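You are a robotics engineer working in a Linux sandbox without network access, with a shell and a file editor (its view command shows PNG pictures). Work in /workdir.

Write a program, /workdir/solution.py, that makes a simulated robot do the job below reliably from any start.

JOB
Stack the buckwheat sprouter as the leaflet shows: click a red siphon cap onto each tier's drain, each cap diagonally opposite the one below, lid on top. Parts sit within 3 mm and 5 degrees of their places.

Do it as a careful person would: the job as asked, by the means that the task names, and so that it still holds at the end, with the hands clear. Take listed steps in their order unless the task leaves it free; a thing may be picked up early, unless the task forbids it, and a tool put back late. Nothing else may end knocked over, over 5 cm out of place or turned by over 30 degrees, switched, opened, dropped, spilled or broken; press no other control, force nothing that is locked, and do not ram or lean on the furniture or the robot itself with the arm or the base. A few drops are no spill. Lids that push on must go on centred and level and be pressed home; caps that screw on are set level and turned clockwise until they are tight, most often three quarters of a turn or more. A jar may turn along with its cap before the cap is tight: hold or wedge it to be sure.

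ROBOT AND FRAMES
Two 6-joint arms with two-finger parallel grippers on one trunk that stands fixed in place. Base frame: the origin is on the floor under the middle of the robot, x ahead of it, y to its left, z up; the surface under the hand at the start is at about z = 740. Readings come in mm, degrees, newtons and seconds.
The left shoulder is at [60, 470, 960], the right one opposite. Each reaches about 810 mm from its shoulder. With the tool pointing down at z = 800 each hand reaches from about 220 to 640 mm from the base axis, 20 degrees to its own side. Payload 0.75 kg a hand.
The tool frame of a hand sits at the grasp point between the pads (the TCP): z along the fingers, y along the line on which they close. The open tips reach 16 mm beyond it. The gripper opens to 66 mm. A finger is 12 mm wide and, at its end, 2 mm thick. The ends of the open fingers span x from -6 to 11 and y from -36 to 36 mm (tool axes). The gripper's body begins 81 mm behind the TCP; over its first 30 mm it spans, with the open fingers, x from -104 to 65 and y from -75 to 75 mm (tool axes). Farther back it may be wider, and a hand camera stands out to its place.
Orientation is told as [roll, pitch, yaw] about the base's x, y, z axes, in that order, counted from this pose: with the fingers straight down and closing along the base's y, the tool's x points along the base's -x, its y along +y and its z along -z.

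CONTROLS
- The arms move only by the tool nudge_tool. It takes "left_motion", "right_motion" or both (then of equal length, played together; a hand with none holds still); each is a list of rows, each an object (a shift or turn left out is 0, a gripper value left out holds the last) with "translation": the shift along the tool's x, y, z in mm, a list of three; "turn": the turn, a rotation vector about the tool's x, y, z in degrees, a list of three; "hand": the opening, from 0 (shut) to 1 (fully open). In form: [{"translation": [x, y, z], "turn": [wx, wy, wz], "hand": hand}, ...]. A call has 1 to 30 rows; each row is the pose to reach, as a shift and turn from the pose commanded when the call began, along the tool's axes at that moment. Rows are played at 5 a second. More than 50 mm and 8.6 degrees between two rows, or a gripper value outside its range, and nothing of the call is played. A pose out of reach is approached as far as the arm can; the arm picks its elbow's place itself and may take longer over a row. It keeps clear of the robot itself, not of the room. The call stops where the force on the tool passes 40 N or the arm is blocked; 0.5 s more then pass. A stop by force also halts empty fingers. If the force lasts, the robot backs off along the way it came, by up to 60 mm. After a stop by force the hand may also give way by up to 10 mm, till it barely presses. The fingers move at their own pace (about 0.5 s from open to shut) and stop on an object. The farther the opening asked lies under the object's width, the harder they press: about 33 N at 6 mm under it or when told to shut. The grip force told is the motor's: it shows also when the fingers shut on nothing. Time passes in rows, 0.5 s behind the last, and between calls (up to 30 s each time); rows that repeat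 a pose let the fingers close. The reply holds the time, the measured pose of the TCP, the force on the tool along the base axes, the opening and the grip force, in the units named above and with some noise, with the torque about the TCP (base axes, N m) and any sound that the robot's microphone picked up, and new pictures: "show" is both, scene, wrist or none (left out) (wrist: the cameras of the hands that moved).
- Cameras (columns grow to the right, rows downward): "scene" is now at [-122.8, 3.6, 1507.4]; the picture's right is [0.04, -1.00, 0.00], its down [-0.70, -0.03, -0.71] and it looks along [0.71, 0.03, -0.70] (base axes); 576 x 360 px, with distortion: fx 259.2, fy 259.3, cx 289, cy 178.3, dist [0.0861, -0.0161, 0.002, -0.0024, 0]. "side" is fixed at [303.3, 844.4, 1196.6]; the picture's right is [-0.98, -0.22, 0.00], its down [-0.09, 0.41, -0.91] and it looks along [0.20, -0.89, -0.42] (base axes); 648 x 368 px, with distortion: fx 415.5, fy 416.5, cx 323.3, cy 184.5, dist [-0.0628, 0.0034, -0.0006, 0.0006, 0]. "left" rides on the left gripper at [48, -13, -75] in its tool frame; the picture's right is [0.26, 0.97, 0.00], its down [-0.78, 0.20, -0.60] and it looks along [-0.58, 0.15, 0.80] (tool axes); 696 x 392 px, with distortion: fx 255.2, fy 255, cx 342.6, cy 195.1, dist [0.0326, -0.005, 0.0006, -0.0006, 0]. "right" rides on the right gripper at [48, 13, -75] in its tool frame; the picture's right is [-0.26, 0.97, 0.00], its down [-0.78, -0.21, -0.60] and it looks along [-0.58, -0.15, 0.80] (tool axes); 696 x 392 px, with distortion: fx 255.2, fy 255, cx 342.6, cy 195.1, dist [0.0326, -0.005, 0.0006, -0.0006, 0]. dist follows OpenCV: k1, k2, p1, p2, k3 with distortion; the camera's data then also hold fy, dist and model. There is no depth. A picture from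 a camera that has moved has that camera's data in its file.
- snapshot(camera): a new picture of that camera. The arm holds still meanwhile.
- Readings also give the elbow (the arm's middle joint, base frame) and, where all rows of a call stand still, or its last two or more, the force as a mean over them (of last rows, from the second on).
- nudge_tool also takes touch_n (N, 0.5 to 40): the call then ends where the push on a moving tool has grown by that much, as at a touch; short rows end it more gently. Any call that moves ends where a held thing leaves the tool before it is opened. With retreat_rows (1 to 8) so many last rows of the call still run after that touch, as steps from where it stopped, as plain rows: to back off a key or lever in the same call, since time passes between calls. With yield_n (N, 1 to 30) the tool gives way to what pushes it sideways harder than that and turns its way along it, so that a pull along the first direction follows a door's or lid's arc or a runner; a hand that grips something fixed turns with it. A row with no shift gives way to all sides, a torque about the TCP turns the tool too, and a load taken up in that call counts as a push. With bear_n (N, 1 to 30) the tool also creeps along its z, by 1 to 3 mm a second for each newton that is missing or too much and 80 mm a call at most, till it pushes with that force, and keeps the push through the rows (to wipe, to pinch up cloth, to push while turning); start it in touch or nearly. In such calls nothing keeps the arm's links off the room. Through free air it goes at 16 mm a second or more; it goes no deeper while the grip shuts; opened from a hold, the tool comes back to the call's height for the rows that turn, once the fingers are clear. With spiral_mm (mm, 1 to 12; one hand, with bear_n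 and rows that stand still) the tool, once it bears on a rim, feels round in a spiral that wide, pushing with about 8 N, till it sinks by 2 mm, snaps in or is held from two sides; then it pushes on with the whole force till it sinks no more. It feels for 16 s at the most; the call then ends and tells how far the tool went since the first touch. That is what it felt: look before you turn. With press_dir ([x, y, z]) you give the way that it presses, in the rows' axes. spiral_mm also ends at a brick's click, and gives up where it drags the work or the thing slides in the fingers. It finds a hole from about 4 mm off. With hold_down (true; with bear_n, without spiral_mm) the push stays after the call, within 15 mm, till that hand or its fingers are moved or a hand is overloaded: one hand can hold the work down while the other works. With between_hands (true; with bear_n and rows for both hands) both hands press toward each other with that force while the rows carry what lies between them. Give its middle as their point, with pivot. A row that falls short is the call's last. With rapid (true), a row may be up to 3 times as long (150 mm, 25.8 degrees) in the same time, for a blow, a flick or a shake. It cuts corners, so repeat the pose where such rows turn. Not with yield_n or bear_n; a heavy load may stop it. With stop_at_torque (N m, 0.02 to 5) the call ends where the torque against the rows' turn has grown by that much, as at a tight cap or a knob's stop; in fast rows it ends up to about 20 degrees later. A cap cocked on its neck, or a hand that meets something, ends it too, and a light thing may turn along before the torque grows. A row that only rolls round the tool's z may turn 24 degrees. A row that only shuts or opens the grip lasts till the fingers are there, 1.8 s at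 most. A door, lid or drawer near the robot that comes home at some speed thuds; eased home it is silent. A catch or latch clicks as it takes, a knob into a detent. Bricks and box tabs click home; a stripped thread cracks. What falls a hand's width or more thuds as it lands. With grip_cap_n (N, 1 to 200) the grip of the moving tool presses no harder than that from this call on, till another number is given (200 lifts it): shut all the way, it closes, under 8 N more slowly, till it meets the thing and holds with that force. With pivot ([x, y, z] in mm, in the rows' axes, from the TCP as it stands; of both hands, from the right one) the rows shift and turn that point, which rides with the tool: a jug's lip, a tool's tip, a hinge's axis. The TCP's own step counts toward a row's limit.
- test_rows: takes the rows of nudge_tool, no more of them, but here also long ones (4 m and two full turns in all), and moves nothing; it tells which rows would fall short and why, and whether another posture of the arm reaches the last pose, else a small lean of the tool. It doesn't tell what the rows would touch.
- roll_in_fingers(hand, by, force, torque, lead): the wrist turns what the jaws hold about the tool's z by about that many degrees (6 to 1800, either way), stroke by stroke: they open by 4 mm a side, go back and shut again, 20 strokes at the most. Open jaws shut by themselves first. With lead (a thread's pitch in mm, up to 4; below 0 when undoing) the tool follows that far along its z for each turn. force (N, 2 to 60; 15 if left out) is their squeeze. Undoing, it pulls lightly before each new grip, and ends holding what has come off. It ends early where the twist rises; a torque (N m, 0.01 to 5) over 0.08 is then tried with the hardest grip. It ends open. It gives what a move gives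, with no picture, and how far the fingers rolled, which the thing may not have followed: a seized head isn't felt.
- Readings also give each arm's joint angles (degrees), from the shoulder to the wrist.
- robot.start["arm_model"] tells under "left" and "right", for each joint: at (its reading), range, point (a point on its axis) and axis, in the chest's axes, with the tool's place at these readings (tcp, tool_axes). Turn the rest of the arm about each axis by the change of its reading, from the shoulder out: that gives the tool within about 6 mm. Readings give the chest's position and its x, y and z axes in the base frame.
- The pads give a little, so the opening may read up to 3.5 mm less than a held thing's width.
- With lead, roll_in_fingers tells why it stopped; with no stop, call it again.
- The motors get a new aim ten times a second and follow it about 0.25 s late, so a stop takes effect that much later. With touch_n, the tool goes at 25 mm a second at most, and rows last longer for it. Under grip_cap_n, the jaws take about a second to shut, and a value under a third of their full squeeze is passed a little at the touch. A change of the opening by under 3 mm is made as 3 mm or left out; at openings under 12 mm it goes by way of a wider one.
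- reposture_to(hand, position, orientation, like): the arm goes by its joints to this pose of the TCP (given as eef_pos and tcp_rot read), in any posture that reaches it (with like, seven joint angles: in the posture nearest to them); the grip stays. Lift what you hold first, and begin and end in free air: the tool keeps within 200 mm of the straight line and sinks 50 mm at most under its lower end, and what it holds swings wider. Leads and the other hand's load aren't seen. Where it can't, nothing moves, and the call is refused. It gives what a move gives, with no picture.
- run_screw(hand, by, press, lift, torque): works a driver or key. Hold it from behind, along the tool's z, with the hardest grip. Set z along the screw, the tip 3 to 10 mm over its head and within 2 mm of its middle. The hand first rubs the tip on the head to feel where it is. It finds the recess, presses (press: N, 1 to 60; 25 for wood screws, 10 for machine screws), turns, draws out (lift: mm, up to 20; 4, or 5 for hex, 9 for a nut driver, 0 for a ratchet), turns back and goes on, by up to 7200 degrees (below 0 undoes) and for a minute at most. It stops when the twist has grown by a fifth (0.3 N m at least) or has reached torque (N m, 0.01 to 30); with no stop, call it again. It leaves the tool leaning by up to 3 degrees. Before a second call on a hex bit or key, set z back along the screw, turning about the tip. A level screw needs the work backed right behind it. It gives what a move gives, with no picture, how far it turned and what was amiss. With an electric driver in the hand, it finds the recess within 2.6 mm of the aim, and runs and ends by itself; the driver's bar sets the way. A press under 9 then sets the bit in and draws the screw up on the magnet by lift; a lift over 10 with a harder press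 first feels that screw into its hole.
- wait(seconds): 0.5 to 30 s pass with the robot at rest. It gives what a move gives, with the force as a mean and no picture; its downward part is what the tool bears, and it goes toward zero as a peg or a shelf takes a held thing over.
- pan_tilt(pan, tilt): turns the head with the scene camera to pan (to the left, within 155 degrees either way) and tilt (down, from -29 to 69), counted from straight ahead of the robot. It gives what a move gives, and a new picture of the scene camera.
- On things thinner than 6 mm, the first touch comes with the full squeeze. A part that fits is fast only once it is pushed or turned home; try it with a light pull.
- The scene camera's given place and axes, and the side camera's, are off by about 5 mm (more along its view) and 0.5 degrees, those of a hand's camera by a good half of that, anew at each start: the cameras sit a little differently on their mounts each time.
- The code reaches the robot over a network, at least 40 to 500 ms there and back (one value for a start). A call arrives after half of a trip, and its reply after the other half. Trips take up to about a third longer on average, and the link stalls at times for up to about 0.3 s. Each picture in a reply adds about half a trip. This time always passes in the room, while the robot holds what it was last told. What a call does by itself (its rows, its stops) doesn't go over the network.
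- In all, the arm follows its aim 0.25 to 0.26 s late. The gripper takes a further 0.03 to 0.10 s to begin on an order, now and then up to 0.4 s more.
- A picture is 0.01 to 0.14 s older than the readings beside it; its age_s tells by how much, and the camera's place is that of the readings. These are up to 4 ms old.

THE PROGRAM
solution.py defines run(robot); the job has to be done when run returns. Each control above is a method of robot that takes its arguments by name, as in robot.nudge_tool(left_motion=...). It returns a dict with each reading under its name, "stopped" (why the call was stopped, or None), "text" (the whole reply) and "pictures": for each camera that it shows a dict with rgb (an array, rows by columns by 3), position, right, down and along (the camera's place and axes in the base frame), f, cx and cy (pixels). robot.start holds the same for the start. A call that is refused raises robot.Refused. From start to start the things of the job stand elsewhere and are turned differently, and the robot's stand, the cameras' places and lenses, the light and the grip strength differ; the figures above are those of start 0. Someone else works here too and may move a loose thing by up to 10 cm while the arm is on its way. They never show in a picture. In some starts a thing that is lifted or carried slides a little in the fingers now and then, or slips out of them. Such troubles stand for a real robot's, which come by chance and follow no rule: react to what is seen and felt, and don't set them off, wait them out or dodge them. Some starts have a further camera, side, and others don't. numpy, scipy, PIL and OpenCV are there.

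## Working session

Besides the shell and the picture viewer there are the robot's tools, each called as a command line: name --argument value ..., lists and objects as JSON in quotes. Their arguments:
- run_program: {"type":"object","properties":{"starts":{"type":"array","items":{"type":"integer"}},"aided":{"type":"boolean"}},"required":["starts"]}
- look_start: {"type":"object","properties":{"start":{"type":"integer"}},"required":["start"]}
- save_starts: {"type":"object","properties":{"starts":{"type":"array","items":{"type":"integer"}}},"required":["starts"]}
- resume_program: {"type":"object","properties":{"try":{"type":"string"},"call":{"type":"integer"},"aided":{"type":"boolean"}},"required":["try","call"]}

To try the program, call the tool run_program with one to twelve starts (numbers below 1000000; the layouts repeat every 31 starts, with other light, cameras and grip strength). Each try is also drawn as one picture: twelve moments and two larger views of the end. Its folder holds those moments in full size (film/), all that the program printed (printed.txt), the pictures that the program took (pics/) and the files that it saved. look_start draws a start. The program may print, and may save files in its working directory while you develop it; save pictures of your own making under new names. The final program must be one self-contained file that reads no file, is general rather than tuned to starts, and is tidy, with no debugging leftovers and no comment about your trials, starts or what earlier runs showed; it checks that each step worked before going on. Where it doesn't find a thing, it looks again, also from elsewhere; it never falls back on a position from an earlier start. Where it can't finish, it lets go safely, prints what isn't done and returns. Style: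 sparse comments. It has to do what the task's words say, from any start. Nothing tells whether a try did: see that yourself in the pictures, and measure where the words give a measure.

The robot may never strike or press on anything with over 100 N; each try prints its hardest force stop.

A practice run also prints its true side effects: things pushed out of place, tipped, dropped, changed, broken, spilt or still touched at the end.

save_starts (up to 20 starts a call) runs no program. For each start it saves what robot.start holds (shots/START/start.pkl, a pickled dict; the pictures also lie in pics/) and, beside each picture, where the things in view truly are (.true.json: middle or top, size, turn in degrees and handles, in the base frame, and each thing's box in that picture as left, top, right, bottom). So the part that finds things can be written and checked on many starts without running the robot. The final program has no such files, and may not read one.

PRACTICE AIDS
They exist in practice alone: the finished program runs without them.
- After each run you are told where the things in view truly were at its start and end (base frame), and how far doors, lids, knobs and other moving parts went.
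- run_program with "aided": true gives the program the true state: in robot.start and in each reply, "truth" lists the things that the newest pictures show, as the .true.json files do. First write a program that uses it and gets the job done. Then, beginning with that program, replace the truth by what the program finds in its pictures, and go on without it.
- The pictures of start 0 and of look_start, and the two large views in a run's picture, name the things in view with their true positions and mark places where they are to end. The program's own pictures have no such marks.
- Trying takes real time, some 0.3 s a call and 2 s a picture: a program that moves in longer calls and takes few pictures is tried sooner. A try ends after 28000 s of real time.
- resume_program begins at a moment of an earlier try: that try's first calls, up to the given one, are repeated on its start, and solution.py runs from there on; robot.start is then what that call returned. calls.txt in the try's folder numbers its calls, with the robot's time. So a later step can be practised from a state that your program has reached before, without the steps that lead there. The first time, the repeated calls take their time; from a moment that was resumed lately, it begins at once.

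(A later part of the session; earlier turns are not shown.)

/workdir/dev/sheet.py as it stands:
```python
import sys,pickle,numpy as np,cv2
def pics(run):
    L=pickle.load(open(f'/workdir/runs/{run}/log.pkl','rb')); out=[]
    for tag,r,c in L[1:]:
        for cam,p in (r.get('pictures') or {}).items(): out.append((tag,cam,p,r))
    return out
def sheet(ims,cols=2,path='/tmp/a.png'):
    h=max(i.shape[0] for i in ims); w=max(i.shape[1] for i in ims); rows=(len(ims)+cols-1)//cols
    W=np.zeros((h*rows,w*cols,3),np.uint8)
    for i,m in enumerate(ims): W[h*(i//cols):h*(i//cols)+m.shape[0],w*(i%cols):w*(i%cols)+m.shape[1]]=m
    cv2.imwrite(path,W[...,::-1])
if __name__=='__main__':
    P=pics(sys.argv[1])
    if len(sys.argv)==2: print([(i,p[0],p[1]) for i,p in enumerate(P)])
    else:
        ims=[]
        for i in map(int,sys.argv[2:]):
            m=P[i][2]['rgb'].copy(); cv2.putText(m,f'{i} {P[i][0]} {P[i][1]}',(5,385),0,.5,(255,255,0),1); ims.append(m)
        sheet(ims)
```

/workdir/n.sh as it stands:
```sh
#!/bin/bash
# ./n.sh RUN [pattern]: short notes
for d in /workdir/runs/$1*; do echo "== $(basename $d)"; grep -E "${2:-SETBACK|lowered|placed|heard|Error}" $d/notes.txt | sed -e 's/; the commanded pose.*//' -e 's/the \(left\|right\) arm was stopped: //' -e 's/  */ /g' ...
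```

```bash
cd /workdir && cat dev/hook.py dev/v.py dev/lib.py dev/ed.py; ls runs | tail -20
```

```text
# ---- development hook ----
import pickle, traceback, time
_L = {'calls': [], 'fits': [], 'pics': [], 'notes': []}
np.set_printoptions(precision=1, suppress=True, linewidth=200)
_K = {'sprouting tier': 'tier', 'sprouter lid': 'lid', 'sprouter drip basin': 'basin', 'siphon cap': 'cap'}
def note(*a):
    _L['notes'].append(f"#{len(_L['calls'])} " + ' '.join(map(str, a)))
def _truth(part):
    T = [t for t in (_L.get('truth') or []) if _K.get(t['name']) == part.kind]
    if not T: return ''
    t = min(T, key=lambda t: norm(np.array(t['centre']) - apply(part.pose(), [0, 0, -part.height / 2])))
    return f"true {t['centre'][:2]} {t['foot_top_z']} y{t['yaw']} t{t['tilt']}"
def mark(tag, arm, part, target):
    e = six_of(inv(target) @ part.pose()); e[:3] = target[:3, :3] @ e[:3]
    note(tag, arm.name[0], part.kind, e, 'F', arm.force, 'o', arm.opening, _truth(part) if tag == 'placed' else '')
class _Proxy:
    def __init__(s, r): s.r = r; s.start = r.start; s.Refused = r.Refused
    def __getattr__(s, n):
        def call(**kw):
            rep = getattr(s.r, n)(**kw)
            _L['calls'].append((n, kw, {k: v for k, v in rep.items() if k != 'pictures'}))
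            if rep.get('pictures'): _L['truth'] = rep.get('truth')
            for l in rep['text'].split('\n'):
                if not l.startswith(('left', 'right', 't:', 'chest', 'head', 'taken', 'truth')) and l.strip(): note('  |', l[:260])
            return rep
        return call
_fit = fit_edges
def fit_edges(pic, model, pose, spread, contrast):
    f = _fit(pic, model, pose, spread, contrast)
    if pic.rgb.shape[1] > 600:
        if not hasattr(pic, 'no'):
            pic.no = len(_L['pics']); _L['pics'].append(dict(rgb=pic.rgb, focal=pic.focal, centre=pic.centre, dist=pic.dist, pose=pic.pose))
        d = six_of(inv(pose) @ f.pose); x = np.linalg.lstsq(spread, d, rcond=None)[0]
        if not (_L['fits'] and _L['fits'][-1]['pic'] == pic.no and _L['fits'][-1]['contrast'] == contrast.__name__ and np.allclose(_L['fits'][-1]['guess'], pose) and f.support < _L['fits'][-1]['support'] + .07): note(f"  fit{len(_L['fits'])} {contrast.__name__[:-7]} sup {f.support:.2f} seen {f.seen:.2f} chi {norm(x):.1f}", d)
        _L['fits'].append(dict(pic=pic.no, call=len(_L['calls']), guess=pose, pose=f.pose, spread=spread, info=f.info, edges=model(inv(f.pose)[:3, 3]), free=np.packbits(pic.free > .5), contrast=contrast.__name__, support=f.support, seen=f.seen, kind=getattr(getattr(model, '__self__', None), 'kind', ''), held=bool(getattr(getattr(model, '__self__', None), 'holder', None))))
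    return f
def _wrap(cls, name, show=None):
    f = getattr(cls, name)
    def g(*a, **k):
        if not show: note(name.upper())
        r = f(*a, **k)
        if show: note(name, show(r, *a))
        return r
    setattr(cls, name, g)
for _n in ('fetch_basin', 'stack_tier', 'fit_cap', 'put_lid', 'survey', 'release'): _wrap(Job, _n)
_wrap(Job, 'choose', lambda r, job, parts, base, *a: f"{r[0].name} {r[2].kind} {r[2].value[:3, 3]} from {r[0].polar(r[2].value @ r[3])} to {r[0].polar(base @ r[-1] @ r[3])}" if False else f"{r[0].name} {r[1].kind} {r[1].value[:3, 3]} from {r[0].polar(r[1].value @ r[2])} to {r[0].polar(base @ r[3] @ r[2])}")
_fo = Arm.follow
def _follow(s, path, opening=None, free=True, **k):
    q0, lag = s.q, s.lag.copy(); _fo(s, path, opening, free, **k)
    _L.setdefault('moves', []).append((s.name, len(_L['calls']), len(path), free, s.joints_for(path[-2], s.q) if len(path) > 1 else q0, s.joints_for(path[-1], s.q), s.q, lag))
Arm.follow = _follow
_init = Setback.__init__
def _sb(s, *a): note('SETBACK', *a); _init(s, *a)
Setback.__init__ = _sb
_ji = Job.__init__
def _jinit(s, r): _L['job'] = s; _ji(s, r)
Job.__init__ = _jinit
_run = run
def run(robot):
    t0 = time.process_time()
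    try: _run(_Proxy(robot))
    except Exception: note(traceback.format_exc()); print('EXC', traceback.format_exc()[-60:])
    finally:
        job = _L.pop('job', None)
        for a in job.arms: note(a.name, 'offsets', a.offsets.value, 'mount', a.mount.value[:3, 3], 'lag', a.lag[1:].round(2).tolist())
        note('cpu', round(time.process_time() - t0))
        _L['start'] = {k: v for k, v in robot.start.items() if k != 'pictures'}
        open('notes.txt', 'w').write('\n'.join(_L['notes']) + '\n'); pickle.dump(_L, open('log.pkl', 'wb'))
from lib import *
def load(run):
    return pickle.load(open(sorted(glob.glob(f'/workdir/runs/{run}' if 'start' in run else f'/workdir/runs/{run}*'))[0]+'/log.pkl','rb'))
def getpic(L,f):
    d=L['pics'][f['pic']]; pic=Picture.__new__(Picture); pic.__dict__.update(d); pic.smooth=cv2.GaussianBlur(pic.rgb.astype(np.float32),(0,0),.6)
    pic.free=np.unpackbits(f['free']).reshape(pic.rgb.shape[:2]).astype(np.float32); return pic
if __name__=='__main__':
    L=load(sys.argv[1]); A=list(map(int,sys.argv[3:]))
    if sys.argv[2]=='c':
        for i in range(A[0],A[1]+1):
            n,kw,r=L['calls'][i-1]; h='left' if 'left_motion' in kw or kw.get('hand')=='left' else 'right'
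            print(i,n[:5],h[0],len(kw.get(h+'_motion',[])),r['t'],r[h+'_eef_pos'],r[h+'_tcp_rot'],'F',r[h+'_ft_force'],'o',r[h+'_opening'],r[h+'_gripper_force'],(r['stopped'] or '')[:70])
    else:
        ims=[]
        for i in A:
            f=L['fits'][i]; pic=getpic(L,f)
            if sys.argv[2]=='z':
                c=pic.project(apply(f['pose'],f['edges'])).mean((0,1)); m=draw(pic,f['pose'],f['edges'],cv2.resize(pic.rgb,None,fx=3,fy=3,interpolation=cv2.INTER_CUBIC),(255,255,0),3); m=cv2.getRectSubPix(m,(330,330),tuple(map(float,c*3)))
            else: m=draw(pic,f['pose'],f['edges'],pic.rgb.copy(),(255,0,255)) if sys.argv[2]=='f' else pic.rgb.copy()
            cv2.putText(m,f"{i} #{f['call']}",(5,m.shape[0]-8),0,.6,(255,255,0),1); ims.append(m)
        sheet(ims,min(len(ims),4 if sys.argv[2]=='z' else 2))
import sys,glob,pickle; sys.path[:0]=['/workdir/dev']
for f in sorted(glob.glob('/workdir/src/p*.py')): exec(compile(open(f).read(),f,'exec'))
from sheet import sheet,pics
from base1 import rpy
np.set_printoptions(precision=2,suppress=True,linewidth=200)
def draw(pic,P,edges,m=None,col=(255,0,0),s=1):
    if m is None:
        m=pic.rgb.copy(); m[pic.free<.5]=m[pic.free<.5]//2+np.array([0,0,70],np.uint8)
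        if s>1: m=cv2.resize(m,None,fx=s,fy=s,interpolation=cv2.INTER_CUBIC)
    for e in pic.project(apply(P,edges)):
        e=np.clip(e,-2000,2000); a,b=e[0]*.75+e[1]*.25,e[0]*.25+e[1]*.75
        cv2.line(m,*[tuple(np.round(((p+.5)*s-.5)*8).astype(int)) for p in (a,b)],col,1,cv2.LINE_AA,3)
    return m
def edit(path,*pairs):
    path='/workdir/'+path; s=open(path).read()
    for a,b in zip(pairs[::2],pairs[1::2]):
        if isinstance(a,tuple):
            assert s.count(a[0])==1,(s.count(a[0]),a[0]); i=s.index(a[0]); j=s.index(a[1],i+1) if a[1] else len(s); s=s[:i]+b+s[j:]
        else:
            assert s.count(a)==1,(s.count(a),a); s=s.replace(a,b)
    open(path,'w').write(s)
007_start7
008_start0
008_start14
008_start2
008_start23
009_start1
009_start15
009_start18
009_start19
009_start21
009_start25
009_start3
009_start4
010_start0
011_start0
012_start0
013_start0
013_start1
013_start2
013_start5
```

run_program --starts '[0,1,2,5]' --aided true

```text
start 0: the program ran to its end; ended at 526 s after 257 calls; force stops 0; side effects: none; picture: runs/014_start0/film.png
truly, at the start (base frame, mm): sprouting tier middle [482.0, 260.0, 763.0], turned -1.0 degrees; sprouting tier middle [627.0, 283.0, 763.0], turned -91.0 degrees; sprouting tier middle [593.0, -298.0, 763.0], turned 168.0 degrees; sprouter lid middle [453.0, -257.0, 760.0], turned -102.0 degrees; sprouter drip basin middle [483.0, -30.0, 758.0], turned -3.0 degrees; siphon cap middle [454.0, 391.0, 753.0], turned -91.0 degrees; siphon cap middle [509.0, 390.0, 753.0], turned -91.0 degrees; siphon cap middle [428.0, -370.0, 753.0], turned -102.0 degrees; sprouter fittings tray middle [513.0, -311.0, 745.0], turned -102.0 degrees; sprouter parts tray middle [552.0, 304.0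, 745.0], turned -91.0 degrees
truly, at the end (base frame, mm): sprouting tier middle [311.0, 0.0, 789.0], turned -90.0 degrees; sprouting tier middle [312.0, 0.0, 853.0], turned -90.0 degrees; sprouting tier middle [311.0, 0.0, 821.0], turned 90.0 degrees; sprouter lid middle [313.0, 1.0, 882.0], turned 0.0 degrees; sprouter drip basin middle [312.0, -1.0, 758.0], turned 0.0 degrees; siphon cap middle [342.0, -30.0, 853.0], turned 59.0 degrees; siphon cap middle [281.0, 30.0, 821.0], turned -150.0 degrees; siphon cap middle [341.0, -30.0, 789.0], turned -45.0 degrees; brown gift box lid flap middle [315.0, -589.0, 741.0], turned to 0.0 degrees (shut 90.0, open 0.0); brown gift box left lid wing middle [215.0, -682.0, 741.0], turned to 0.0 degrees (shut 90.0, open 0.0); brown gift box lid middle [315.0, -685.0, 741.0], turned to 0.0 degrees (shut 90.0, open 0.0); brown gift box right lid wing middle [416.0, -682.0, 741.0], turned to 0.0 degrees (shut 90.0, open 0.0); brown gift box back wall middle [315.0, -786.0, 741.0], turned to -0.0 degrees (shut 90.0, open 0.0); brown gift box left back ear middle [205.0, -786.0, 741.0], turned to 0.0 degrees (shut 90.0, open 0.0); granola bar middle [510.0, -720.0, 748.0], turned -87.0 degrees; brown gift box right back ear middle [426.0, -786.0, 741.0], turned to 0.0 degrees (shut 90.0, open 0.0)
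truly, parts that move: brown gift box lid flap turns from 90 (shut) to 0 (open) degrees: 0 at the start, 0 to 0 on the way, 0 at the end; brown gift box lid turns from 90 (shut) to 0 (open) degrees: 0 at the start, 0 to 0 on the way, 0 at the end; brown gift box left lid wing turns from 90 (shut) to 0 (open) degrees: 0 at the start, 0 to 0 on the way, 0 at the end; brown gift box right lid wing turns from 90 (shut) to 0 (open) degrees: 0 at the start, 0 to 0 on the way, 0 at the end; brown gift box back wall turns from 90 (shut) to 0 (open) degrees: -0 at the start, -0 to -0 on the way, -0 at the end; brown gift box left back ear turns from 90 (shut) to 0 (open) degrees: 0 at the start, 0 to 0 on the way, 0 at the end; brown gift box right back ear turns from 90 (shut) to 0 (open) degrees: 0 at the start, 0 to 0 on the way, 0 at the end

start 1: the program ran to its end; ended at 526 s after 267 calls; force stops 0; side effects: none; picture: runs/014_start1/film.png
truly, at the start (base frame, mm): sprouting tier middle [466.0, 230.0, 763.0], turned -6.0 degrees; sprouting tier middle [613.0, 239.0, 763.0], turned -96.0 degrees; sprouting tier middle [614.0, -256.0, 763.0], turned 180.0 degrees; sprouter lid middle [469.0, -245.0, 760.0], turned -90.0 degrees; sprouter drip basin middle [528.0, -13.0, 758.0], turned -135.0 degrees; siphon cap middle [451.0, 363.0, 753.0], turned -96.0 degrees; siphon cap middle [505.0, 357.0, 753.0], turned -96.0 degrees; siphon cap middle [469.0, -360.0, 753.0], turned -90.0 degrees; sprouter parts tray middle [541.0, 267.0, 745.0], turned -96.0 degrees; sprouter fittings tray middle [539.0, -286.0, 745.0], turned -90.0 degrees
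truly, at the end (base frame, mm): sprouting tier middle [322.0, -8.0, 789.0], turned 1.0 degrees; sprouting tier middle [323.0, -9.0, 853.0], turned 1.0 degrees; sprouting tier middle [323.0, -9.0, 821.0], turned -179.0 degrees; sprouter lid middle [324.0, -9.0, 882.0], turned 1.0 degrees; sprouter drip basin middle [323.0, -8.0, 758.0], turned -89.0 degrees; siphon cap middle [353.0, 22.0, 853.0], turned -155.0 degrees; siphon cap middle [352.0, 22.0, 789.0], turned -156.0 degrees; siphon cap middle [293.0, -39.0, 822.0], turned -49.0 degrees; brown gift box lid flap middle [315.0, -639.0, 741.0], turned to 0.0 degrees (shut 90.0, open 0.0); brown gift box left lid wing middle [215.0, -732.0, 741.0], turned to 0.0 degrees (shut 90.0, open 0.0); brown gift box lid middle [315.0, -735.0, 741.0], turned to 0.0 degrees (shut 90.0, open 0.0); brown gift box right lid wing middle [416.0, -732.0, 741.0], turned to 0.0 degrees (shut 90.0, open 0.0); brown gift box back wall middle [315.0, -836.0, 741.0], turned to -0.0 degrees (shut 90.0, open 0.0); brown gift box left back ear middle [205.0, -836.0, 741.0], turned to 0.0 degrees (shut 90.0, open 0.0); granola bar middle [510.0, -770.0, 748.0], turned -87.0 degrees; brown gift box right back ear middle [426.0, -836.0, 741.0], turned to 0.0 degrees (shut 90.0, open 0.0)
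truly, parts that move: brown gift box lid flap turns from 90 (shut) to 0 (open) degrees: 0 at the start, 0 to 0 on the way, 0 at the end; brown gift box lid turns from 90 (shut) to 0 (open) degrees: 0 at the start, 0 to 0 on the way, 0 at the end; brown gift box left lid wing turns from 90 (shut) to 0 (open) degrees: 0 at the start, 0 to 0 on the way, 0 at the end; brown gift box right lid wing turns from 90 (shut) to 0 (open) degrees: 0 at the start, 0 to 0 on the way, 0 at the end; brown gift box back wall turns from 90 (shut) to 0 (open) degrees: -0 at the start, -0 to -0 on the way, -0 at the end; brown gift box left back ear turns from 90 (shut) to 0 (open) degrees: 0 at the start, 0 to 0 on the way, 0 at the end; brown gift box right back ear turns from 90 (shut) to 0 (open) degrees: 0 at the start, 0 to 0 on the way, 0 at the end

start 2: the program ran to its end; ended at 492 s after 231 calls; force stops 0; side effects: none; picture: runs/014_start2/film.png
truly, at the start (base frame, mm): sprouting tier middle [485.0, 218.0, 763.0], turned -1.0 degrees; sprouting tier middle [631.0, 241.0, 763.0], turned -91.0 degrees; sprouting tier middle [607.0, -311.0, 763.0], turned 174.0 degrees; sprouter lid middle [464.0, -285.0, 760.0], turned -96.0 degrees; sprouter drip basin middle [510.0, -77.0, 758.0], turned -28.0 degrees; siphon cap middle [457.0, 348.0, 753.0], turned -91.0 degrees; siphon cap middle [512.0, 348.0, 753.0], turned -91.0 degrees; siphon cap middle [451.0, -399.0, 753.0], turned -96.0 degrees; sprouter parts tray middle [556.0, 262.0, 745.0], turned -91.0 degrees; sprouter fittings tray middle [529.0, -332.0, 745.0], turned -96.0 degrees
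truly, at the end (base frame, mm): sprouting tier middle [320.0, 1.0, 789.0], turned 0.0 degrees; sprouting tier middle [321.0, 1.0, 853.0], turned 0.0 degrees; sprouting tier middle [320.0, 1.0, 821.0], turned -180.0 degrees; sprouter lid middle [321.0, 1.0, 882.0], turned 0.0 degrees; sprouter drip basin middle [319.0, 2.0, 758.0], turned 0.0 degrees; siphon cap middle [350.0, 31.0, 789.0], turned -121.0 degrees; siphon cap middle [351.0, 31.0, 853.0], turned -121.0 degrees; siphon cap middle [290.0, -29.0, 821.0], turned -36.0 degrees; brown gift box lid flap middle [315.0, -639.0, 741.0], turned to 0.0 degrees (shut 90.0, open 0.0); brown gift box left lid wing middle [215.0, -732.0, 741.0], turned to 0.0 degrees (shut 90.0, open 0.0); brown gift box lid middle [315.0, -735.0, 741.0], turned to 0.0 degrees (shut 90.0, open 0.0); brown gift box right lid wing middle [416.0, -732.0, 741.0], turned to 0.0 degrees (shut 90.0, open 0.0); brown gift box back wall middle [315.0, -836.0, 741.0], turned to -0.0 degrees (shut 90.0, open 0.0); brown gift box left back ear middle [205.0, -836.0, 741.0], turned to 0.0 degrees (shut 90.0, open 0.0); sprouter fittings tray middle [529.0, -332.0, 745.0], turned -96.0 degrees; granola bar middle [510.0, -770.0, 748.0], turned -87.0 degrees
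truly, parts that move: brown gift box lid flap turns from 90 (shut) to 0 (open) degrees: 0 at the start, 0 to 0 on the way, 0 at the end; brown gift box left lid wing turns from 90 (shut) to 0 (open) degrees: 0 at the start, 0 to 0 on the way, 0 at the end; brown gift box lid turns from 90 (shut) to 0 (open) degrees: 0 at the start, 0 to 0 on the way, 0 at the end; brown gift box right lid wing turns from 90 (shut) to 0 (open) degrees: 0 at the start, 0 to 0 on the way, 0 at the end; brown gift box back wall turns from 90 (shut) to 0 (open) degrees: -0 at the start, -0 to -0 on the way, -0 at the end; brown gift box right back ear turns from 90 (shut) to 0 (open) degrees: 0 at the start, 0 to 0 on the way, 0 at the end; brown gift box left back ear turns from 90 (shut) to 0 (open) degrees: 0 at the start, 0 to 0 on the way, 0 at the end

start 5: the program ran to its end; ended at 484 s after 254 calls; force stops 0; side effects: none; picture: runs/014_start5/film.png
truly, at the start (base frame, mm): sprouting tier middle [486.0, 184.0, 763.0], turned 2.0 degrees; sprouting tier middle [630.0, 213.0, 763.0], turned -88.0 degrees; sprouting tier middle [594.0, -356.0, 763.0], turned -179.0 degrees; sprouter lid middle [449.0, -349.0, 760.0], turned -89.0 degrees; sprouter drip basin middle [594.0, -41.0, 758.0], turned -133.0 degrees; siphon cap middle [452.0, 313.0, 753.0], turned -88.0 degrees; siphon cap middle [507.0, 315.0, 753.0], turned -88.0 degrees; siphon cap middle [451.0, -464.0, 753.0], turned -89.0 degrees; sprouter parts tray middle [554.0, 231.0, 745.0], turned -88.0 degrees; sprouter fittings tray middle [520.0, -388.0, 745.0], turned -89.0 degrees
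truly, at the end (base frame, mm): sprouting tier middle [321.0, 1.0, 789.0], turned 1.0 degrees; sprouting tier middle [323.0, 1.0, 853.0], turned 1.0 degrees; sprouting tier middle [322.0, 1.0, 821.0], turned -179.0 degrees; sprouter lid middle [324.0, 0.0, 882.0], turned 1.0 degrees; sprouter drip basin middle [321.0, 1.0, 758.0], turned -90.0 degrees; siphon cap middle [351.0, 32.0, 789.0], turned -122.0 degrees; siphon cap middle [353.0, 31.0, 853.0], turned -124.0 degrees; siphon cap middle [293.0, -29.0, 821.0], turned -29.0 degrees; brown gift box lid flap middle [315.0, -689.0, 741.0], turned to 0.0 degrees (shut 90.0, open 0.0); brown gift box left lid wing middle [215.0, -782.0, 741.0], turned to 0.0 degrees (shut 90.0, open 0.0); brown gift box lid middle [315.0, -785.0, 741.0], turned to 0.0 degrees (shut 90.0, open 0.0); sprouter fittings tray middle [520.0, -388.0, 745.0], turned -89.0 degrees; brown gift box right lid wing middle [415.0, -782.0, 741.0], turned to 0.0 degrees (shut 90.0, open 0.0); brown gift box back wall middle [315.0, -886.0, 741.0], turned to -0.0 degrees (shut 90.0, open 0.0); brown gift box left back ear middle [205.0, -886.0, 741.0], turned to 0.0 degrees (shut 90.0, open 0.0)
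truly, parts that move: brown gift box lid flap turns from 90 (shut) to 0 (open) degrees: 0 at the start, 0 to 0 on the way, 0 at the end; brown gift box lid turns from 90 (shut) to 0 (open) degrees: 0 at the start, 0 to 0 on the way, 0 at the end; brown gift box left lid wing turns from 90 (shut) to 0 (open) degrees: 0 at the start, 0 to 0 on the way, 0 at the end; brown gift box right lid wing turns from 90 (shut) to 0 (open) degrees: 0 at the start, 0 to 0 on the way, 0 at the end; brown gift box back wall turns from 90 (shut) to 0 (open) degrees: -0 at the start, -0 to -0 on the way, -0 at the end; brown gift box left back ear turns from 90 (shut) to 0 (open) degrees: 0 at the start, 0 to 0 on the way, 0 at the end; brown gift box right back ear turns from 90 (shut) to 0 (open) degrees: 0 at the start, 0 to 0 on the way, 0 at the end
```

```bash
cd /workdir && ./n.sh 014
```

```text
== 014_start0
#75 lowered l tier [-0.3 -0.6 0.3 0.1 -0.2 0. ] F [-0.3 1.4 1.9] o 2.2 
#79 placed l tier [-0.2 -1.7 -0.9 -0.4 -0.1 -0.2] F [ 0. -2.3 -0.6] o 65.8 true [312.0, 0.0] [770.0, 808.0] y-91.0 t0
#102 lowered r cap [-0.4 2.8 8.8 0.1 -0.9 0.1] F [-3.5 -6.1 5.5] o 14.7 
#112 lowered r cap [-0.5 -1. -0.5 -0. -0.1 0. ] F [ 1.8 3.8 -0.8] o 14.7 
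#114 | heard: snap
#115 lowered2 r cap [ 0. -1. -2.3 -0. -0.2 0.1] F [3.7 5.3 2.4] o 14.7 
#119 placed cap -0.1550013774173351 true [343.0, -32.0] [779.0, 798.0] y-45.0 t0
#140 lowered r tier [-0.5 0.6 -1.1 -0.2 -0.4 0.1] F [1.6 1.4 1.9] o 2.2 
#144 placed r tier [-1.2 2.1 -0.8 0.1 -0.4 0.1] F [-0.1 0. 0.5] o 66.0 true [311.0, 0.0] [802.0, 840.0] y90.0 t0
#167 lowered l cap [-0.2 0. -0.7 0. -0.1 0.1] F [ 3.5 -6.4 2.7] o 14.8 
#169 | heard: snap
#170 lowered2 l cap [-0.1 -0. -1.7 0.2 -0.2 0.2] F [ 0.8 -2.3 -1.5] o 14.8 
#174 placed cap -0.7284801826867522 true [281.0, 31.0] [811.0, 830.0] y-151.0 t0
#194 lowered l tier [ 0.5 -0.6 2.1 0.2 -0.5 -0. ] F [-0.2 -0.7 4.5] o 2.2 
#198 placed l tier [ 1.3 -1.7 0.8 0.2 -0.3 0.1] F [-1.6 3.7 -1.2] o 65.5 true [311.0, 0.0] [834.0, 872.0] y-90.0 t0
#220 lowered l cap [ 0.5 0.1 2. 0.3 0.3 -0.1] F [-5. 10.4 -1.5] o 14.8 
#222 | heard: snap
#223 lowered2 l cap [ 0. 0.6 -1. 0.3 0.3 -0.1] F [ 3.9 -6.1 2. ] o 14.8 
#227 placed cap 0.8809890995929948 true [341.0, -30.0] [843.0, 862.0] y59.0 t0
#250 lowered r lid [ 0.3 -0. 0.5 -0.4 -0.2 -0.1] F [-2. -2.7 0.7] o 22.1 
#254 placed r lid [-0.5 -0.5 0.3 -0.1 0. -0.2] F [-1.6 -2.8 -1.2] o 66.0 true [313.0, 1.0] [866.0, 899.0] y0.0 t0
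== 014_start1
#74 lowered l tier [ 1.6 -2.1 3. -0.6 -0.3 -0.1] F [-1.3 3.7 7. ] o 2.1 
#78 placed l tier [ 2.1 -2.2 0.9 -0.3 -0. -0.1] F [ 0.6 -1.7 -1.3] o 65.9 true [324.0, -2.0] [770.0, 808.0] y0.0 t0
#98 lowered l cap [ 0.8 -0.5 -0.3 -0. -0.1 -0.2] F [ 4.2 -6.6 4. ] o 14.7 
#100 | heard: snap
#101 lowered2 l cap [ 0.7 -0.5 -1.3 -0. -0.2 -0.2] F [-0.6 -0.4 -1.3] o 14.7 
#105 placed cap 0.43600561585189723 true [356.0, 27.0] [779.0, 798.0] y-157.0 t0
#126 lowered r tier [ 0.3 -0.4 -0.4 -0.4 0.3 -0. ] F [-3.4 -8.1 -0.8] o 2.1 
#130 placed r tier [ 0.8 -0.1 -1.2 0.1 0.3 -0.1] F [ 0.4 0.1 -1.1] o 65.5 true [325.0, -3.0] [802.0, 840.0] y180.0 t0
#147 lowered r cap [ 1.3 3.7 7.9 0.7 -1.1 0. ] F [1.1 3.9 6. ] o 14.7 
#157 lowered r cap [ 1.8 2.9 8.6 0.6 -1.1 -0.2] F [-2.7 -5.8 1.4] o 14.7 
#167 lowered r cap [ 0.1 0.9 7.5 0.5 -0.5 -0.1] F [-1.7 -2.5 2.1] o 14.7 
#173 lowered r cap [ 0. 0.4 3.2 0.3 -0.2 -0. ] F [-2.2 -3.6 -1. ] o 14.7 
#179 lowered2 r cap [ 0.2 0.9 2.9 0.3 -0.3 -0. ] F [0.8 0.8 2.2] o 14.7 
#183 placed cap 0.19525614972826588 true [293.0, -39.0] [812.0, 831.0] y-49.0 t0
#206 lowered l tier [-0.1 -0.9 -0. -0.5 -0.4 -0.1] F [ 1.4 -8.5 5.9] o 2.1 
#210 placed l tier [-0.3 -1.5 -0.8 -0.8 -0.1 -0.1] F [-0.9 1.7 -1. ] o 65.9 true [322.0, -9.0] [834.0, 872.0] y1.0 t0
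#230 lowered l cap [ 0.7 -0.7 0. 0.1 -0.2 -0. ] F [ 1.2 -1.2 2.8] o 14.7 
#234 | heard: snap
#235 lowered2 l cap [ 0.8 -0.6 -0.5 0.2 0. -0.1] F [-5.3 8. -2.9] o 14.7 
#239 placed cap 0.05442891345568057 true [352.0, 22.0] [843.0, 862.0] y-155.0 t0
#260 lowered r lid [ 0.3 0.4 -2.4 -0.1 -0.1 -0.1] F [1.9 4.2 4.7] o 21.4 
#264 placed r lid [ 0.5 -0.5 -0.2 -0.2 -0.2 -0.3] F [2.4 5.6 1.1] o 65.5 true [324.0, -9.0] [866.0, 899.0] y1.0 t0
== 014_start2
#75 lowered l tier [ 0.4 -1.7 1.5 -0.3 -0.1 0.1] F [-1.4 2.4 4. ] o 2.2 
#79 placed l tier [ 1. -2.6 -0.3 -0. 0.1 0. ] F [0.4 0. 0. ] o 65.5 true [319.0, 3.0] [770.0, 808.0] y0.0 t0
#95 lowered l cap [ 0.4 -0.9 1. -0.1 -0.3 0. ] F [ 2.7 -5.1 3.7] o 14.9 
#98 | heard: snap
#99 lowered2 l cap [ 0.2 -0.6 0.2 0. -0.3 0. ] F [-2.4 5.3 -1.1] o 14.9 
#103 placed cap 0.38754114406305007 true [350.0, 33.0] [779.0, 798.0] y-121.0 t0
#122 lowered r tier [-0.3 -0.1 -0.6 -0.4 0.3 -0. ] F [-0.3 -2.6 0.4] o 2.2 
#126 placed r tier [-0.5 -0.3 -0.6 -0.3 -0.3 -0.1] F [ 0.7 1.8 -0.7] o 66.0 true [319.0, 3.0] [802.0, 840.0] y-180.0 t0
#143 lowered r cap [ 0.1 -0.1 0.5 0. -0.1 0. ] F [-3. -3.7 -2. ] o 14.9 
#147 | heard: snap
#148 lowered2 r cap [ 0.5 -0.2 -2.1 0. -0. 0. ] F [-2.5 -2. -1.7] o 14.9 
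#152 placed cap -1.0830914187204712 true [289.0, -28.0] [811.0, 830.0] y-36.0 t0
#170 lowered l tier [ 0.4 -1.7 0.9 -0.7 -0.3 -0.1] F [-4.5 13.2 -0.5] o 2.2 
#174 placed l tier [ 1. -2.2 0.2 -0.5 -0.1 -0. ] F [ 0.9 -0.5 -1. ] o 66.0 true [320.0, 0.0] [834.0, 872.0] y0.0 t0
#194 lowered l cap [ 0.4 -1. 0.9 -0.1 -0.2 -0.1] F [ 1.1 -1.8 2.2] o 14.9 
#198 | heard: snap
#199 lowered2 l cap [ 0.9 -1.4 0.3 0. 0.1 0. ] F [-5.6 9.2 -3. ] o 14.9 
#203 placed cap 0.5154789206934538 true [351.0, 30.0] [843.0, 862.0] y-121.0 t0
#224 lowered r lid [ 0.2 0.5 0.3 -0.3 -0.4 -0. ] F [-2.7 -3.3 0.3] o 22.1 
#228 placed r lid [-0.6 -0.2 1. -0.1 -0.1 -0.2] F [ 0.8 -0.2 -1.2] o 66.0 true [321.0, 1.0] [866.0, 899.0] y0.0 t0
== 014_start5
#76 lowered l tier [ 1. -0.3 2.7 -0.4 -0.2 -0. ] F [-2.8 4.6 2.9] o 2.2 
#80 placed l tier [ 1.7 -1.1 1.6 -0.4 -0.1 -0.1] F [ 0.2 -2.4 0. ] o 65.8 true [321.0, 0.0] [770.0, 808.0] y0.0 t0
#102 lowered l cap [ 0.2 -1. 0.7 -0.1 -0.1 0. ] F [ 1.5 -1.9 2.6] o 14.8 
#104 | heard: snap
#105 lowered2 l cap [ 0.1 -0.9 -0.6 0.2 0.1 0.1] F [ 1.7 -1.8 0.2] o 14.8 
#109 placed cap 0.1607431756347637 true [351.0, 30.0] [779.0, 798.0] y-123.0 t0
#132 lowered r tier [-0.9 0. 0.1 -0.3 0.1 -0. ] F [-1.4 -1.6 0.3] o 2.2 
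#136 placed r tier [-0.7 -0. -1. -0.6 -0.5 -0.1] F [ 1. 0.2 -1.1] o 66.0 true [321.0, 2.0] [802.0, 840.0] y-180.0 t0
#158 lowered r cap [ 1.7 1.3 -0.2 0.1 0.1 -0.1] F [0.5 1.4 1. ] o 15.0 
#162 | heard: snap
#163 lowered2 r cap [ 0.9 0.4 -2.8 0.1 0.7 0. ] F [ 0.3 1.7 -1.6] o 15.0 
#167 placed cap -1.111504273654873 true [292.0, -29.0] [811.0, 830.0] y-28.0 t0
#192 lowered l tier [-0.2 -1.7 -0.1 -0.5 -0.4 0.1] F [ 1.6 -2.9 3.7] o 2.2 
#196 placed l tier [ 0.6 -1.7 0.1 -0.8 -0.1 0.1] F [ 0.2 -0.6 -0.3] o 65.5 true [322.0, 0.0] [834.0, 872.0] y1.0 t0
#213 lowered l cap [ 0.8 -0.1 1.1 0.1 -0.1 -0. ] F [-0.8 0.4 5.1] o 14.8 
#217 | heard: snap
#218 lowered2 l cap [ 0.3 0.5 -0.8 0.4 -0.1 0.1] F [ 2.3 -2. 2.7] o 14.8 
#222 placed cap 0.09066563139833761 true [352.0, 31.0] [843.0, 862.0] y-124.0 t0
#247 lowered r lid [ 0.7 1.1 0.3 -0.4 -0.3 0.1] F [ -7.3 -10.5 -1.1] o 21.8 
#251 placed r lid [-0.3 -1.3 0.8 -0.1 -0.2 -0.4] F [-0.3 -1.9 -1.2] o 65.8 true [324.0, 0.0] [866.0, 899.0] y1.0 t0
```

View /workdir/runs/014_start1/film.png

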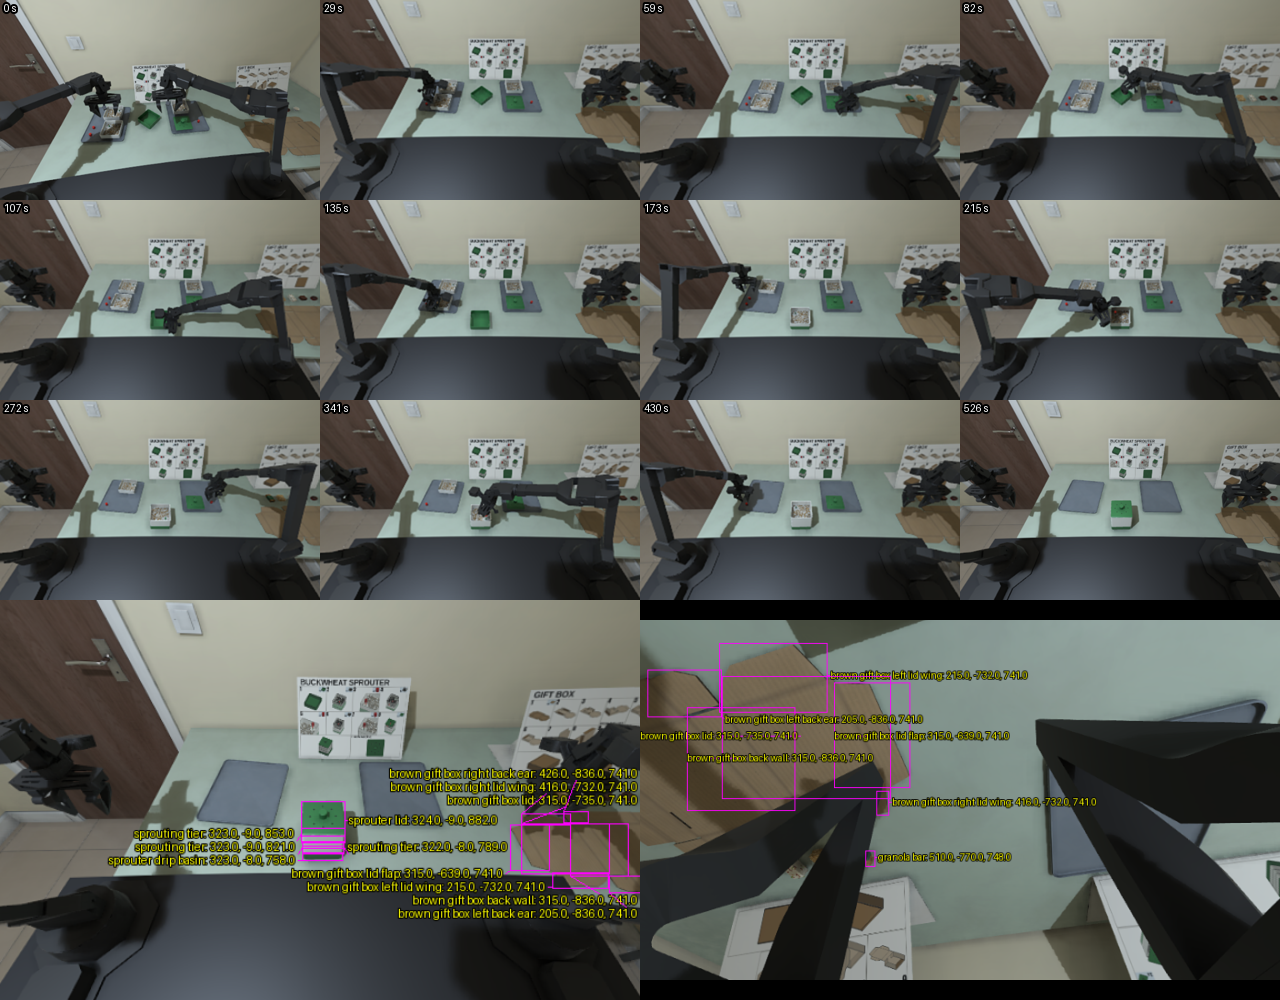

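```bash
cd /workdir/dev && python3 v.py 014_start1 c 142 180; grep -E "^#(13[1-9]|1[4-7][0-9]) " ../runs/014_start1/notes.txt | sed 's/  */ /g' | cut -c1-150
```

```text
142 nudge r 4 291.7 [295.9, -25.1, 881.5] [-0.6, -1.0, 60.2] F [-2.3, -4.3, -1.5] o 14.7 33.5 
143 nudge r 1 292.6 [295.9, -25.1, 881.6] [-0.6, -1.0, 60.2] F [-3.5, -2.8, -1.4] o 14.7 33.3 
144 nudge r 5 294.7 [296.4, -25.2, 849.2] [-0.7, -0.8, 60.3] F [-0.3, -1.2, -1.2] o 14.7 32.8 
145 nudge r 4 296.2 [296.1, -25.6, 848.3] [-0.7, -0.9, 60.3] F [0.0, 1.3, -1.4] o 14.7 33.4 
146 nudge r 4 297.7 [295.8, -25.8, 849.8] [-0.7, -0.8, 60.2] F [2.4, 2.3, -0.7] o 14.7 32.9 
147 nudge r 4 299.2 [296.9, -22.6, 843.5] [-0.5, -2.1, 60.3] F [1.1, 3.9, 6.0] o 14.7 32.4 
148 nudge r 7 301.4 [295.4, -25.9, 883.7] [-0.7, -0.6, 60.3] F [-1.1, -2.4, -1.4] o 14.7 33.1 
149 nudge r 1 302.3 [295.4, -25.8, 883.9] [-0.7, -0.6, 60.3] F [-1.0, -2.2, -1.5] o 14.7 32.7 
150 nudge r 4 304.1 [295.8, -24.4, 878.1] [-0.4, -5.3, 60.4] F [2.2, 3.9, 0.3] o 14.7 33.0 
151 nudge r 1 305.1 [295.9, -24.5, 878.1] [-0.4, -5.3, 60.4] F [0.9, 1.1, -0.8] o 14.7 33.3 
152 nudge r 5 307.1 [294.6, -26.6, 847.4] [-0.2, -5.1, 60.2] F [-1.1, -1.7, -1.5] o 14.7 32.9 
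153 nudge r 4 308.7 [296.4, -26.4, 847.5] [-0.5, -5.4, 60.4] F [2.8, 5.9, -0.7] o 14.7 33.3 
154 nudge r 4 310.3 [294.6, -26.4, 848.3] [0.0, -5.0, 60.2] F [1.8, 4.4, 0.1] o 14.7 32.8 
155 nudge r 4 311.8 [295.0, -26.4, 848.3] [-0.1, -5.1, 60.3] F [-0.3, -0.5, -1.0] o 14.7 33.0 
156 nudge r 4 313.4 [296.4, -25.8, 848.3] [-0.4, -5.5, 60.5] F [-0.2, -1.1, -1.2] o 14.7 33.1 
157 nudge r 4 314.9 [297.2, -23.2, 842.1] [-0.2, -6.5, 60.1] F [-2.7, -5.8, 1.4] o 14.7 33.6 
158 nudge r 13 318.3 [194.5, 75.0, 964.9] [0.0, -5.7, 59.7] F [2.3, 8.4, 2.7] o 14.7 32.8 
159 nudge r 1 319.2 [194.4, 75.0, 964.0] [0.0, -5.8, 59.7] F [1.7, 9.8, 3.7] o 14.7 33.1 
160 nudge r 11 322.5 [293.7, -26.8, 873.7] [0.4, -10.4, 60.1] F [-0.4, -1.4, -2.5] o 14.7 33.4 
161 nudge r 1 323.4 [293.8, -26.8, 873.9] [0.4, -10.4, 60.1] F [0.1, 0.8, -0.9] o 14.7 33.2 
162 nudge r 5 325.5 [295.1, -26.9, 846.0] [0.3, -11.8, 60.3] F [0.6, 0.4, -1.4] o 14.7 32.8 
163 nudge r 4 327.0 [296.0, -25.8, 848.9] [0.4, -12.2, 60.0] F [2.7, 4.7, -1.0] o 14.7 33.0 
164 nudge r 4 328.6 [295.4, -27.1, 848.9] [0.4, -11.8, 60.0] F [-0.2, 0.3, -0.9] o 14.7 32.7 
165 nudge r 4 330.2 [295.2, -26.6, 849.0] [0.6, -11.9, 60.0] F [2.0, 1.3, -0.9] o 14.7 33.1 
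166 nudge r 4 331.7 [295.9, -26.2, 847.3] [0.4, -12.0, 60.1] F [0.8, 1.3, -1.1] o 14.7 32.9 
167 nudge r 4 333.4 [295.8, -25.5, 840.4] [0.6, -12.6, 60.0] F [-1.7, -2.5, 2.1] o 14.7 32.6 
168 nudge r 13 336.9 [196.1, 52.7, 961.2] [0.6, -11.8, 60.0] F [-0.3, -3.8, -1.6] o 14.7 32.7 
169 nudge r 1 337.8 [196.1, 52.8, 961.5] [0.6, -11.8, 60.0] F [0.9, -2.9, -1.6] o 14.7 33.1 
170 nudge r 11 341.0 [293.7, -27.1, 874.7] [0.6, -11.3, 60.0] F [-0.6, -0.7, -1.4] o 14.7 33.0 
171 nudge r 1 342.1 [293.8, -26.9, 874.9] [0.6, -11.3, 60.0] F [1.4, 0.8, -1.7] o 14.7 33.0 
172 nudge r 4 343.9 [294.2, -32.0, 851.1] [0.6, -11.4, 60.7] F [0.5, 0.9, -2.6] o 14.7 32.8 
173 nudge r 4 345.4 [294.2, -31.7, 838.9] [0.8, -12.0, 60.4] F [-2.2, -3.6, -1.0] o 14.7 33.1 
174 nudge r 1 346.3 [294.2, -31.8, 838.8] [0.8, -12.0, 60.4] F [-3.0, -4.5, 7.7] o 14.7 32.8 
175 nudge r 1 347.2 [294.3, -31.8, 838.8] [0.9, -11.9, 60.4] F [-1.2, -2.8, 16.0] o 14.7 33.1 
176 nudge r 1 348.4 [294.4, -31.7, 838.7] [0.9, -12.0, 60.4] F [-1.4, -2.5, 23.9] o 14.7 33.0 
177 nudge r 1 349.5 [294.5, -31.6, 838.6] [0.8, -12.0, 60.4] F [-1.6, -3.1, 25.9] o 14.7 33.2 
178 nudge r 1 350.5 [294.5, -31.5, 838.5] [0.8, -12.1, 60.3] F [-0.4, -2.7, 28.6] o 14.7 32.8 
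179 nudge r 2 351.7 [294.4, -31.2, 838.6] [0.8, -12.1, 60.4] F [0.8, 0.8, 2.2] o 14.7 33.0 
180 nudge r 2 353.0 [294.1, -30.9, 838.5] [0.9, -12.2, 60.3] F [-1.1, -1.2, 0.2] o 21.6 0.1 
#132 fit81 red sup 0.62 seen 1.00 chi 0.8 [-2.6 -4. 1.5 -0. 0.1 -0. ]
#134 fit83 red sup 0.62 seen 1.00 chi 0.5 [-0.2 -0.2 0.2 -0.1 0.1 0. ]
#139 fit85 red sup 0.83 seen 0.50 chi 0.4 [ 0.1 0.2 -0.2 -0. -0.1 -0. ]
#141 fit87 red sup 0.78 seen 0.50 chi 0.3 [ 0. 0.1 -0.1 -0.1 -0.1 -0. ]
#141 fit89 white sup 0.57 seen 0.50 chi 0.7 [ 0.4 -0.1 0.7 0. -0.1 0.2]
#141 fit90 white sup 0.66 seen 0.49 chi 1.8 [ 0.7 0. 5.2 3.5 -1.5 0.2]
#143 fit91 red sup 0.81 seen 0.50 chi 0.2 [-0. 0.1 -0. -0.1 -0. -0. ]
#143 fit93 white sup 0.57 seen 0.50 chi 0.5 [ 0.2 0.1 0.2 0.1 -0.1 0. ]
#143 fit94 white sup 0.66 seen 0.49 chi 1.7 [ 0.4 0.2 4.7 3.4 -1.8 0.1]
#147 lowered r cap [ 1.3 3.7 7.9 0.7 -1.1 0. ] F [1.1 3.9 6. ] o 14.7 
#149 fit95 red sup 0.28 seen 0.55 chi 0.6 [-0.1 0.1 0.2 0.1 0.2 -0. ]
#149 fit96 red sup 0.78 seen 0.55 chi 1.2 [-1. -0.6 2.8 -2.4 3.7 0. ]
#149 fit97 white sup 0.57 seen 0.50 chi 0.7 [ 0.2 0.2 0.1 0.1 -0.1 0. ]
#149 fit98 white sup 0.66 seen 0.49 chi 1.6 [ 0.5 0.3 4.5 3.4 -1.4 0.1]
#151 fit99 red sup 0.76 seen 0.50 chi 0.2 [ 0. -0. 0.1 -0.2 0.1 0. ]
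#151 fit101 white sup 0.58 seen 0.50 chi 2.5 [ 0.7 1.1 0.4 -0. -0. -0.1]
#157 lowered r cap [ 1.8 2.9 8.6 0.6 -1.1 -0.2] F [-2.7 -5.8 1.4] o 14.7 
#159 fit103 red sup 0.51 seen 0.59 chi 1.6 [-0.9 -0.7 0.2 0.1 -0.3 0. ]
#159 fit104 red sup 0.81 seen 0.55 chi 1.1 [-0.3 -0.1 1.6 -2.9 4.5 0. ]
#159 fit105 white sup 0.52 seen 0.94 chi 1.8 [ 1. -1.1 -2.4 -0.3 -0.4 0.1]
#161 fit107 red sup 0.78 seen 0.59 chi 0.4 [ 0.3 0.3 -0.3 -0.5 0.9 0. ]
#161 fit109 white sup 0.41 seen 0.52 chi 0.9 [-0.9 -0.2 1. -0.1 0.1 -0. ]
#161 fit110 white sup 0.51 seen 0.52 chi 1.3 [-0.3 3.5 5. 0.7 -0.8 0.3]
#167 lowered r cap [ 0.1 0.9 7.5 0.5 -0.5 -0.1] F [-1.7 -2.5 2.1] o 14.7 
#169 fit111 red sup 0.59 seen 0.59 chi 0.5 [-0.1 -0.1 0.1 -0.2 0.3 0. ]
#169 fit113 white sup 0.53 seen 0.94 chi 2.6 [ 2.4 2.3 -0.7 0.4 -0.2 0.1]
#171 fit115 red sup 0.54 seen 0.59 chi 0.5 [-0.2 -0. 0.3 -0. 0.1 -0. ]
#171 fit117 white sup 0.40 seen 0.52 chi 0.7 [ 0.2 -0.3 -0.2 0. -0.1 -0.1]
#171 fit118 white sup 0.59 seen 0.47 chi 0.9 [ 0.7 4.9 3.5 0.2 -0. 0.4]
#173 lowered r cap [ 0. 0.4 3.2 0.3 -0.2 -0. ] F [-2.2 -3.6 -1. ] o 14.7 
#179 lowered2 r cap [ 0.2 0.9 2.9 0.3 -0.3 -0. ] F [0.8 0.8 2.2] o 14.7 
#179 RELEASE
```

```bash
cd /workdir/dev && python3 v.py 014_start1 f 93 94 105 117
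```

```text
(no output)
```

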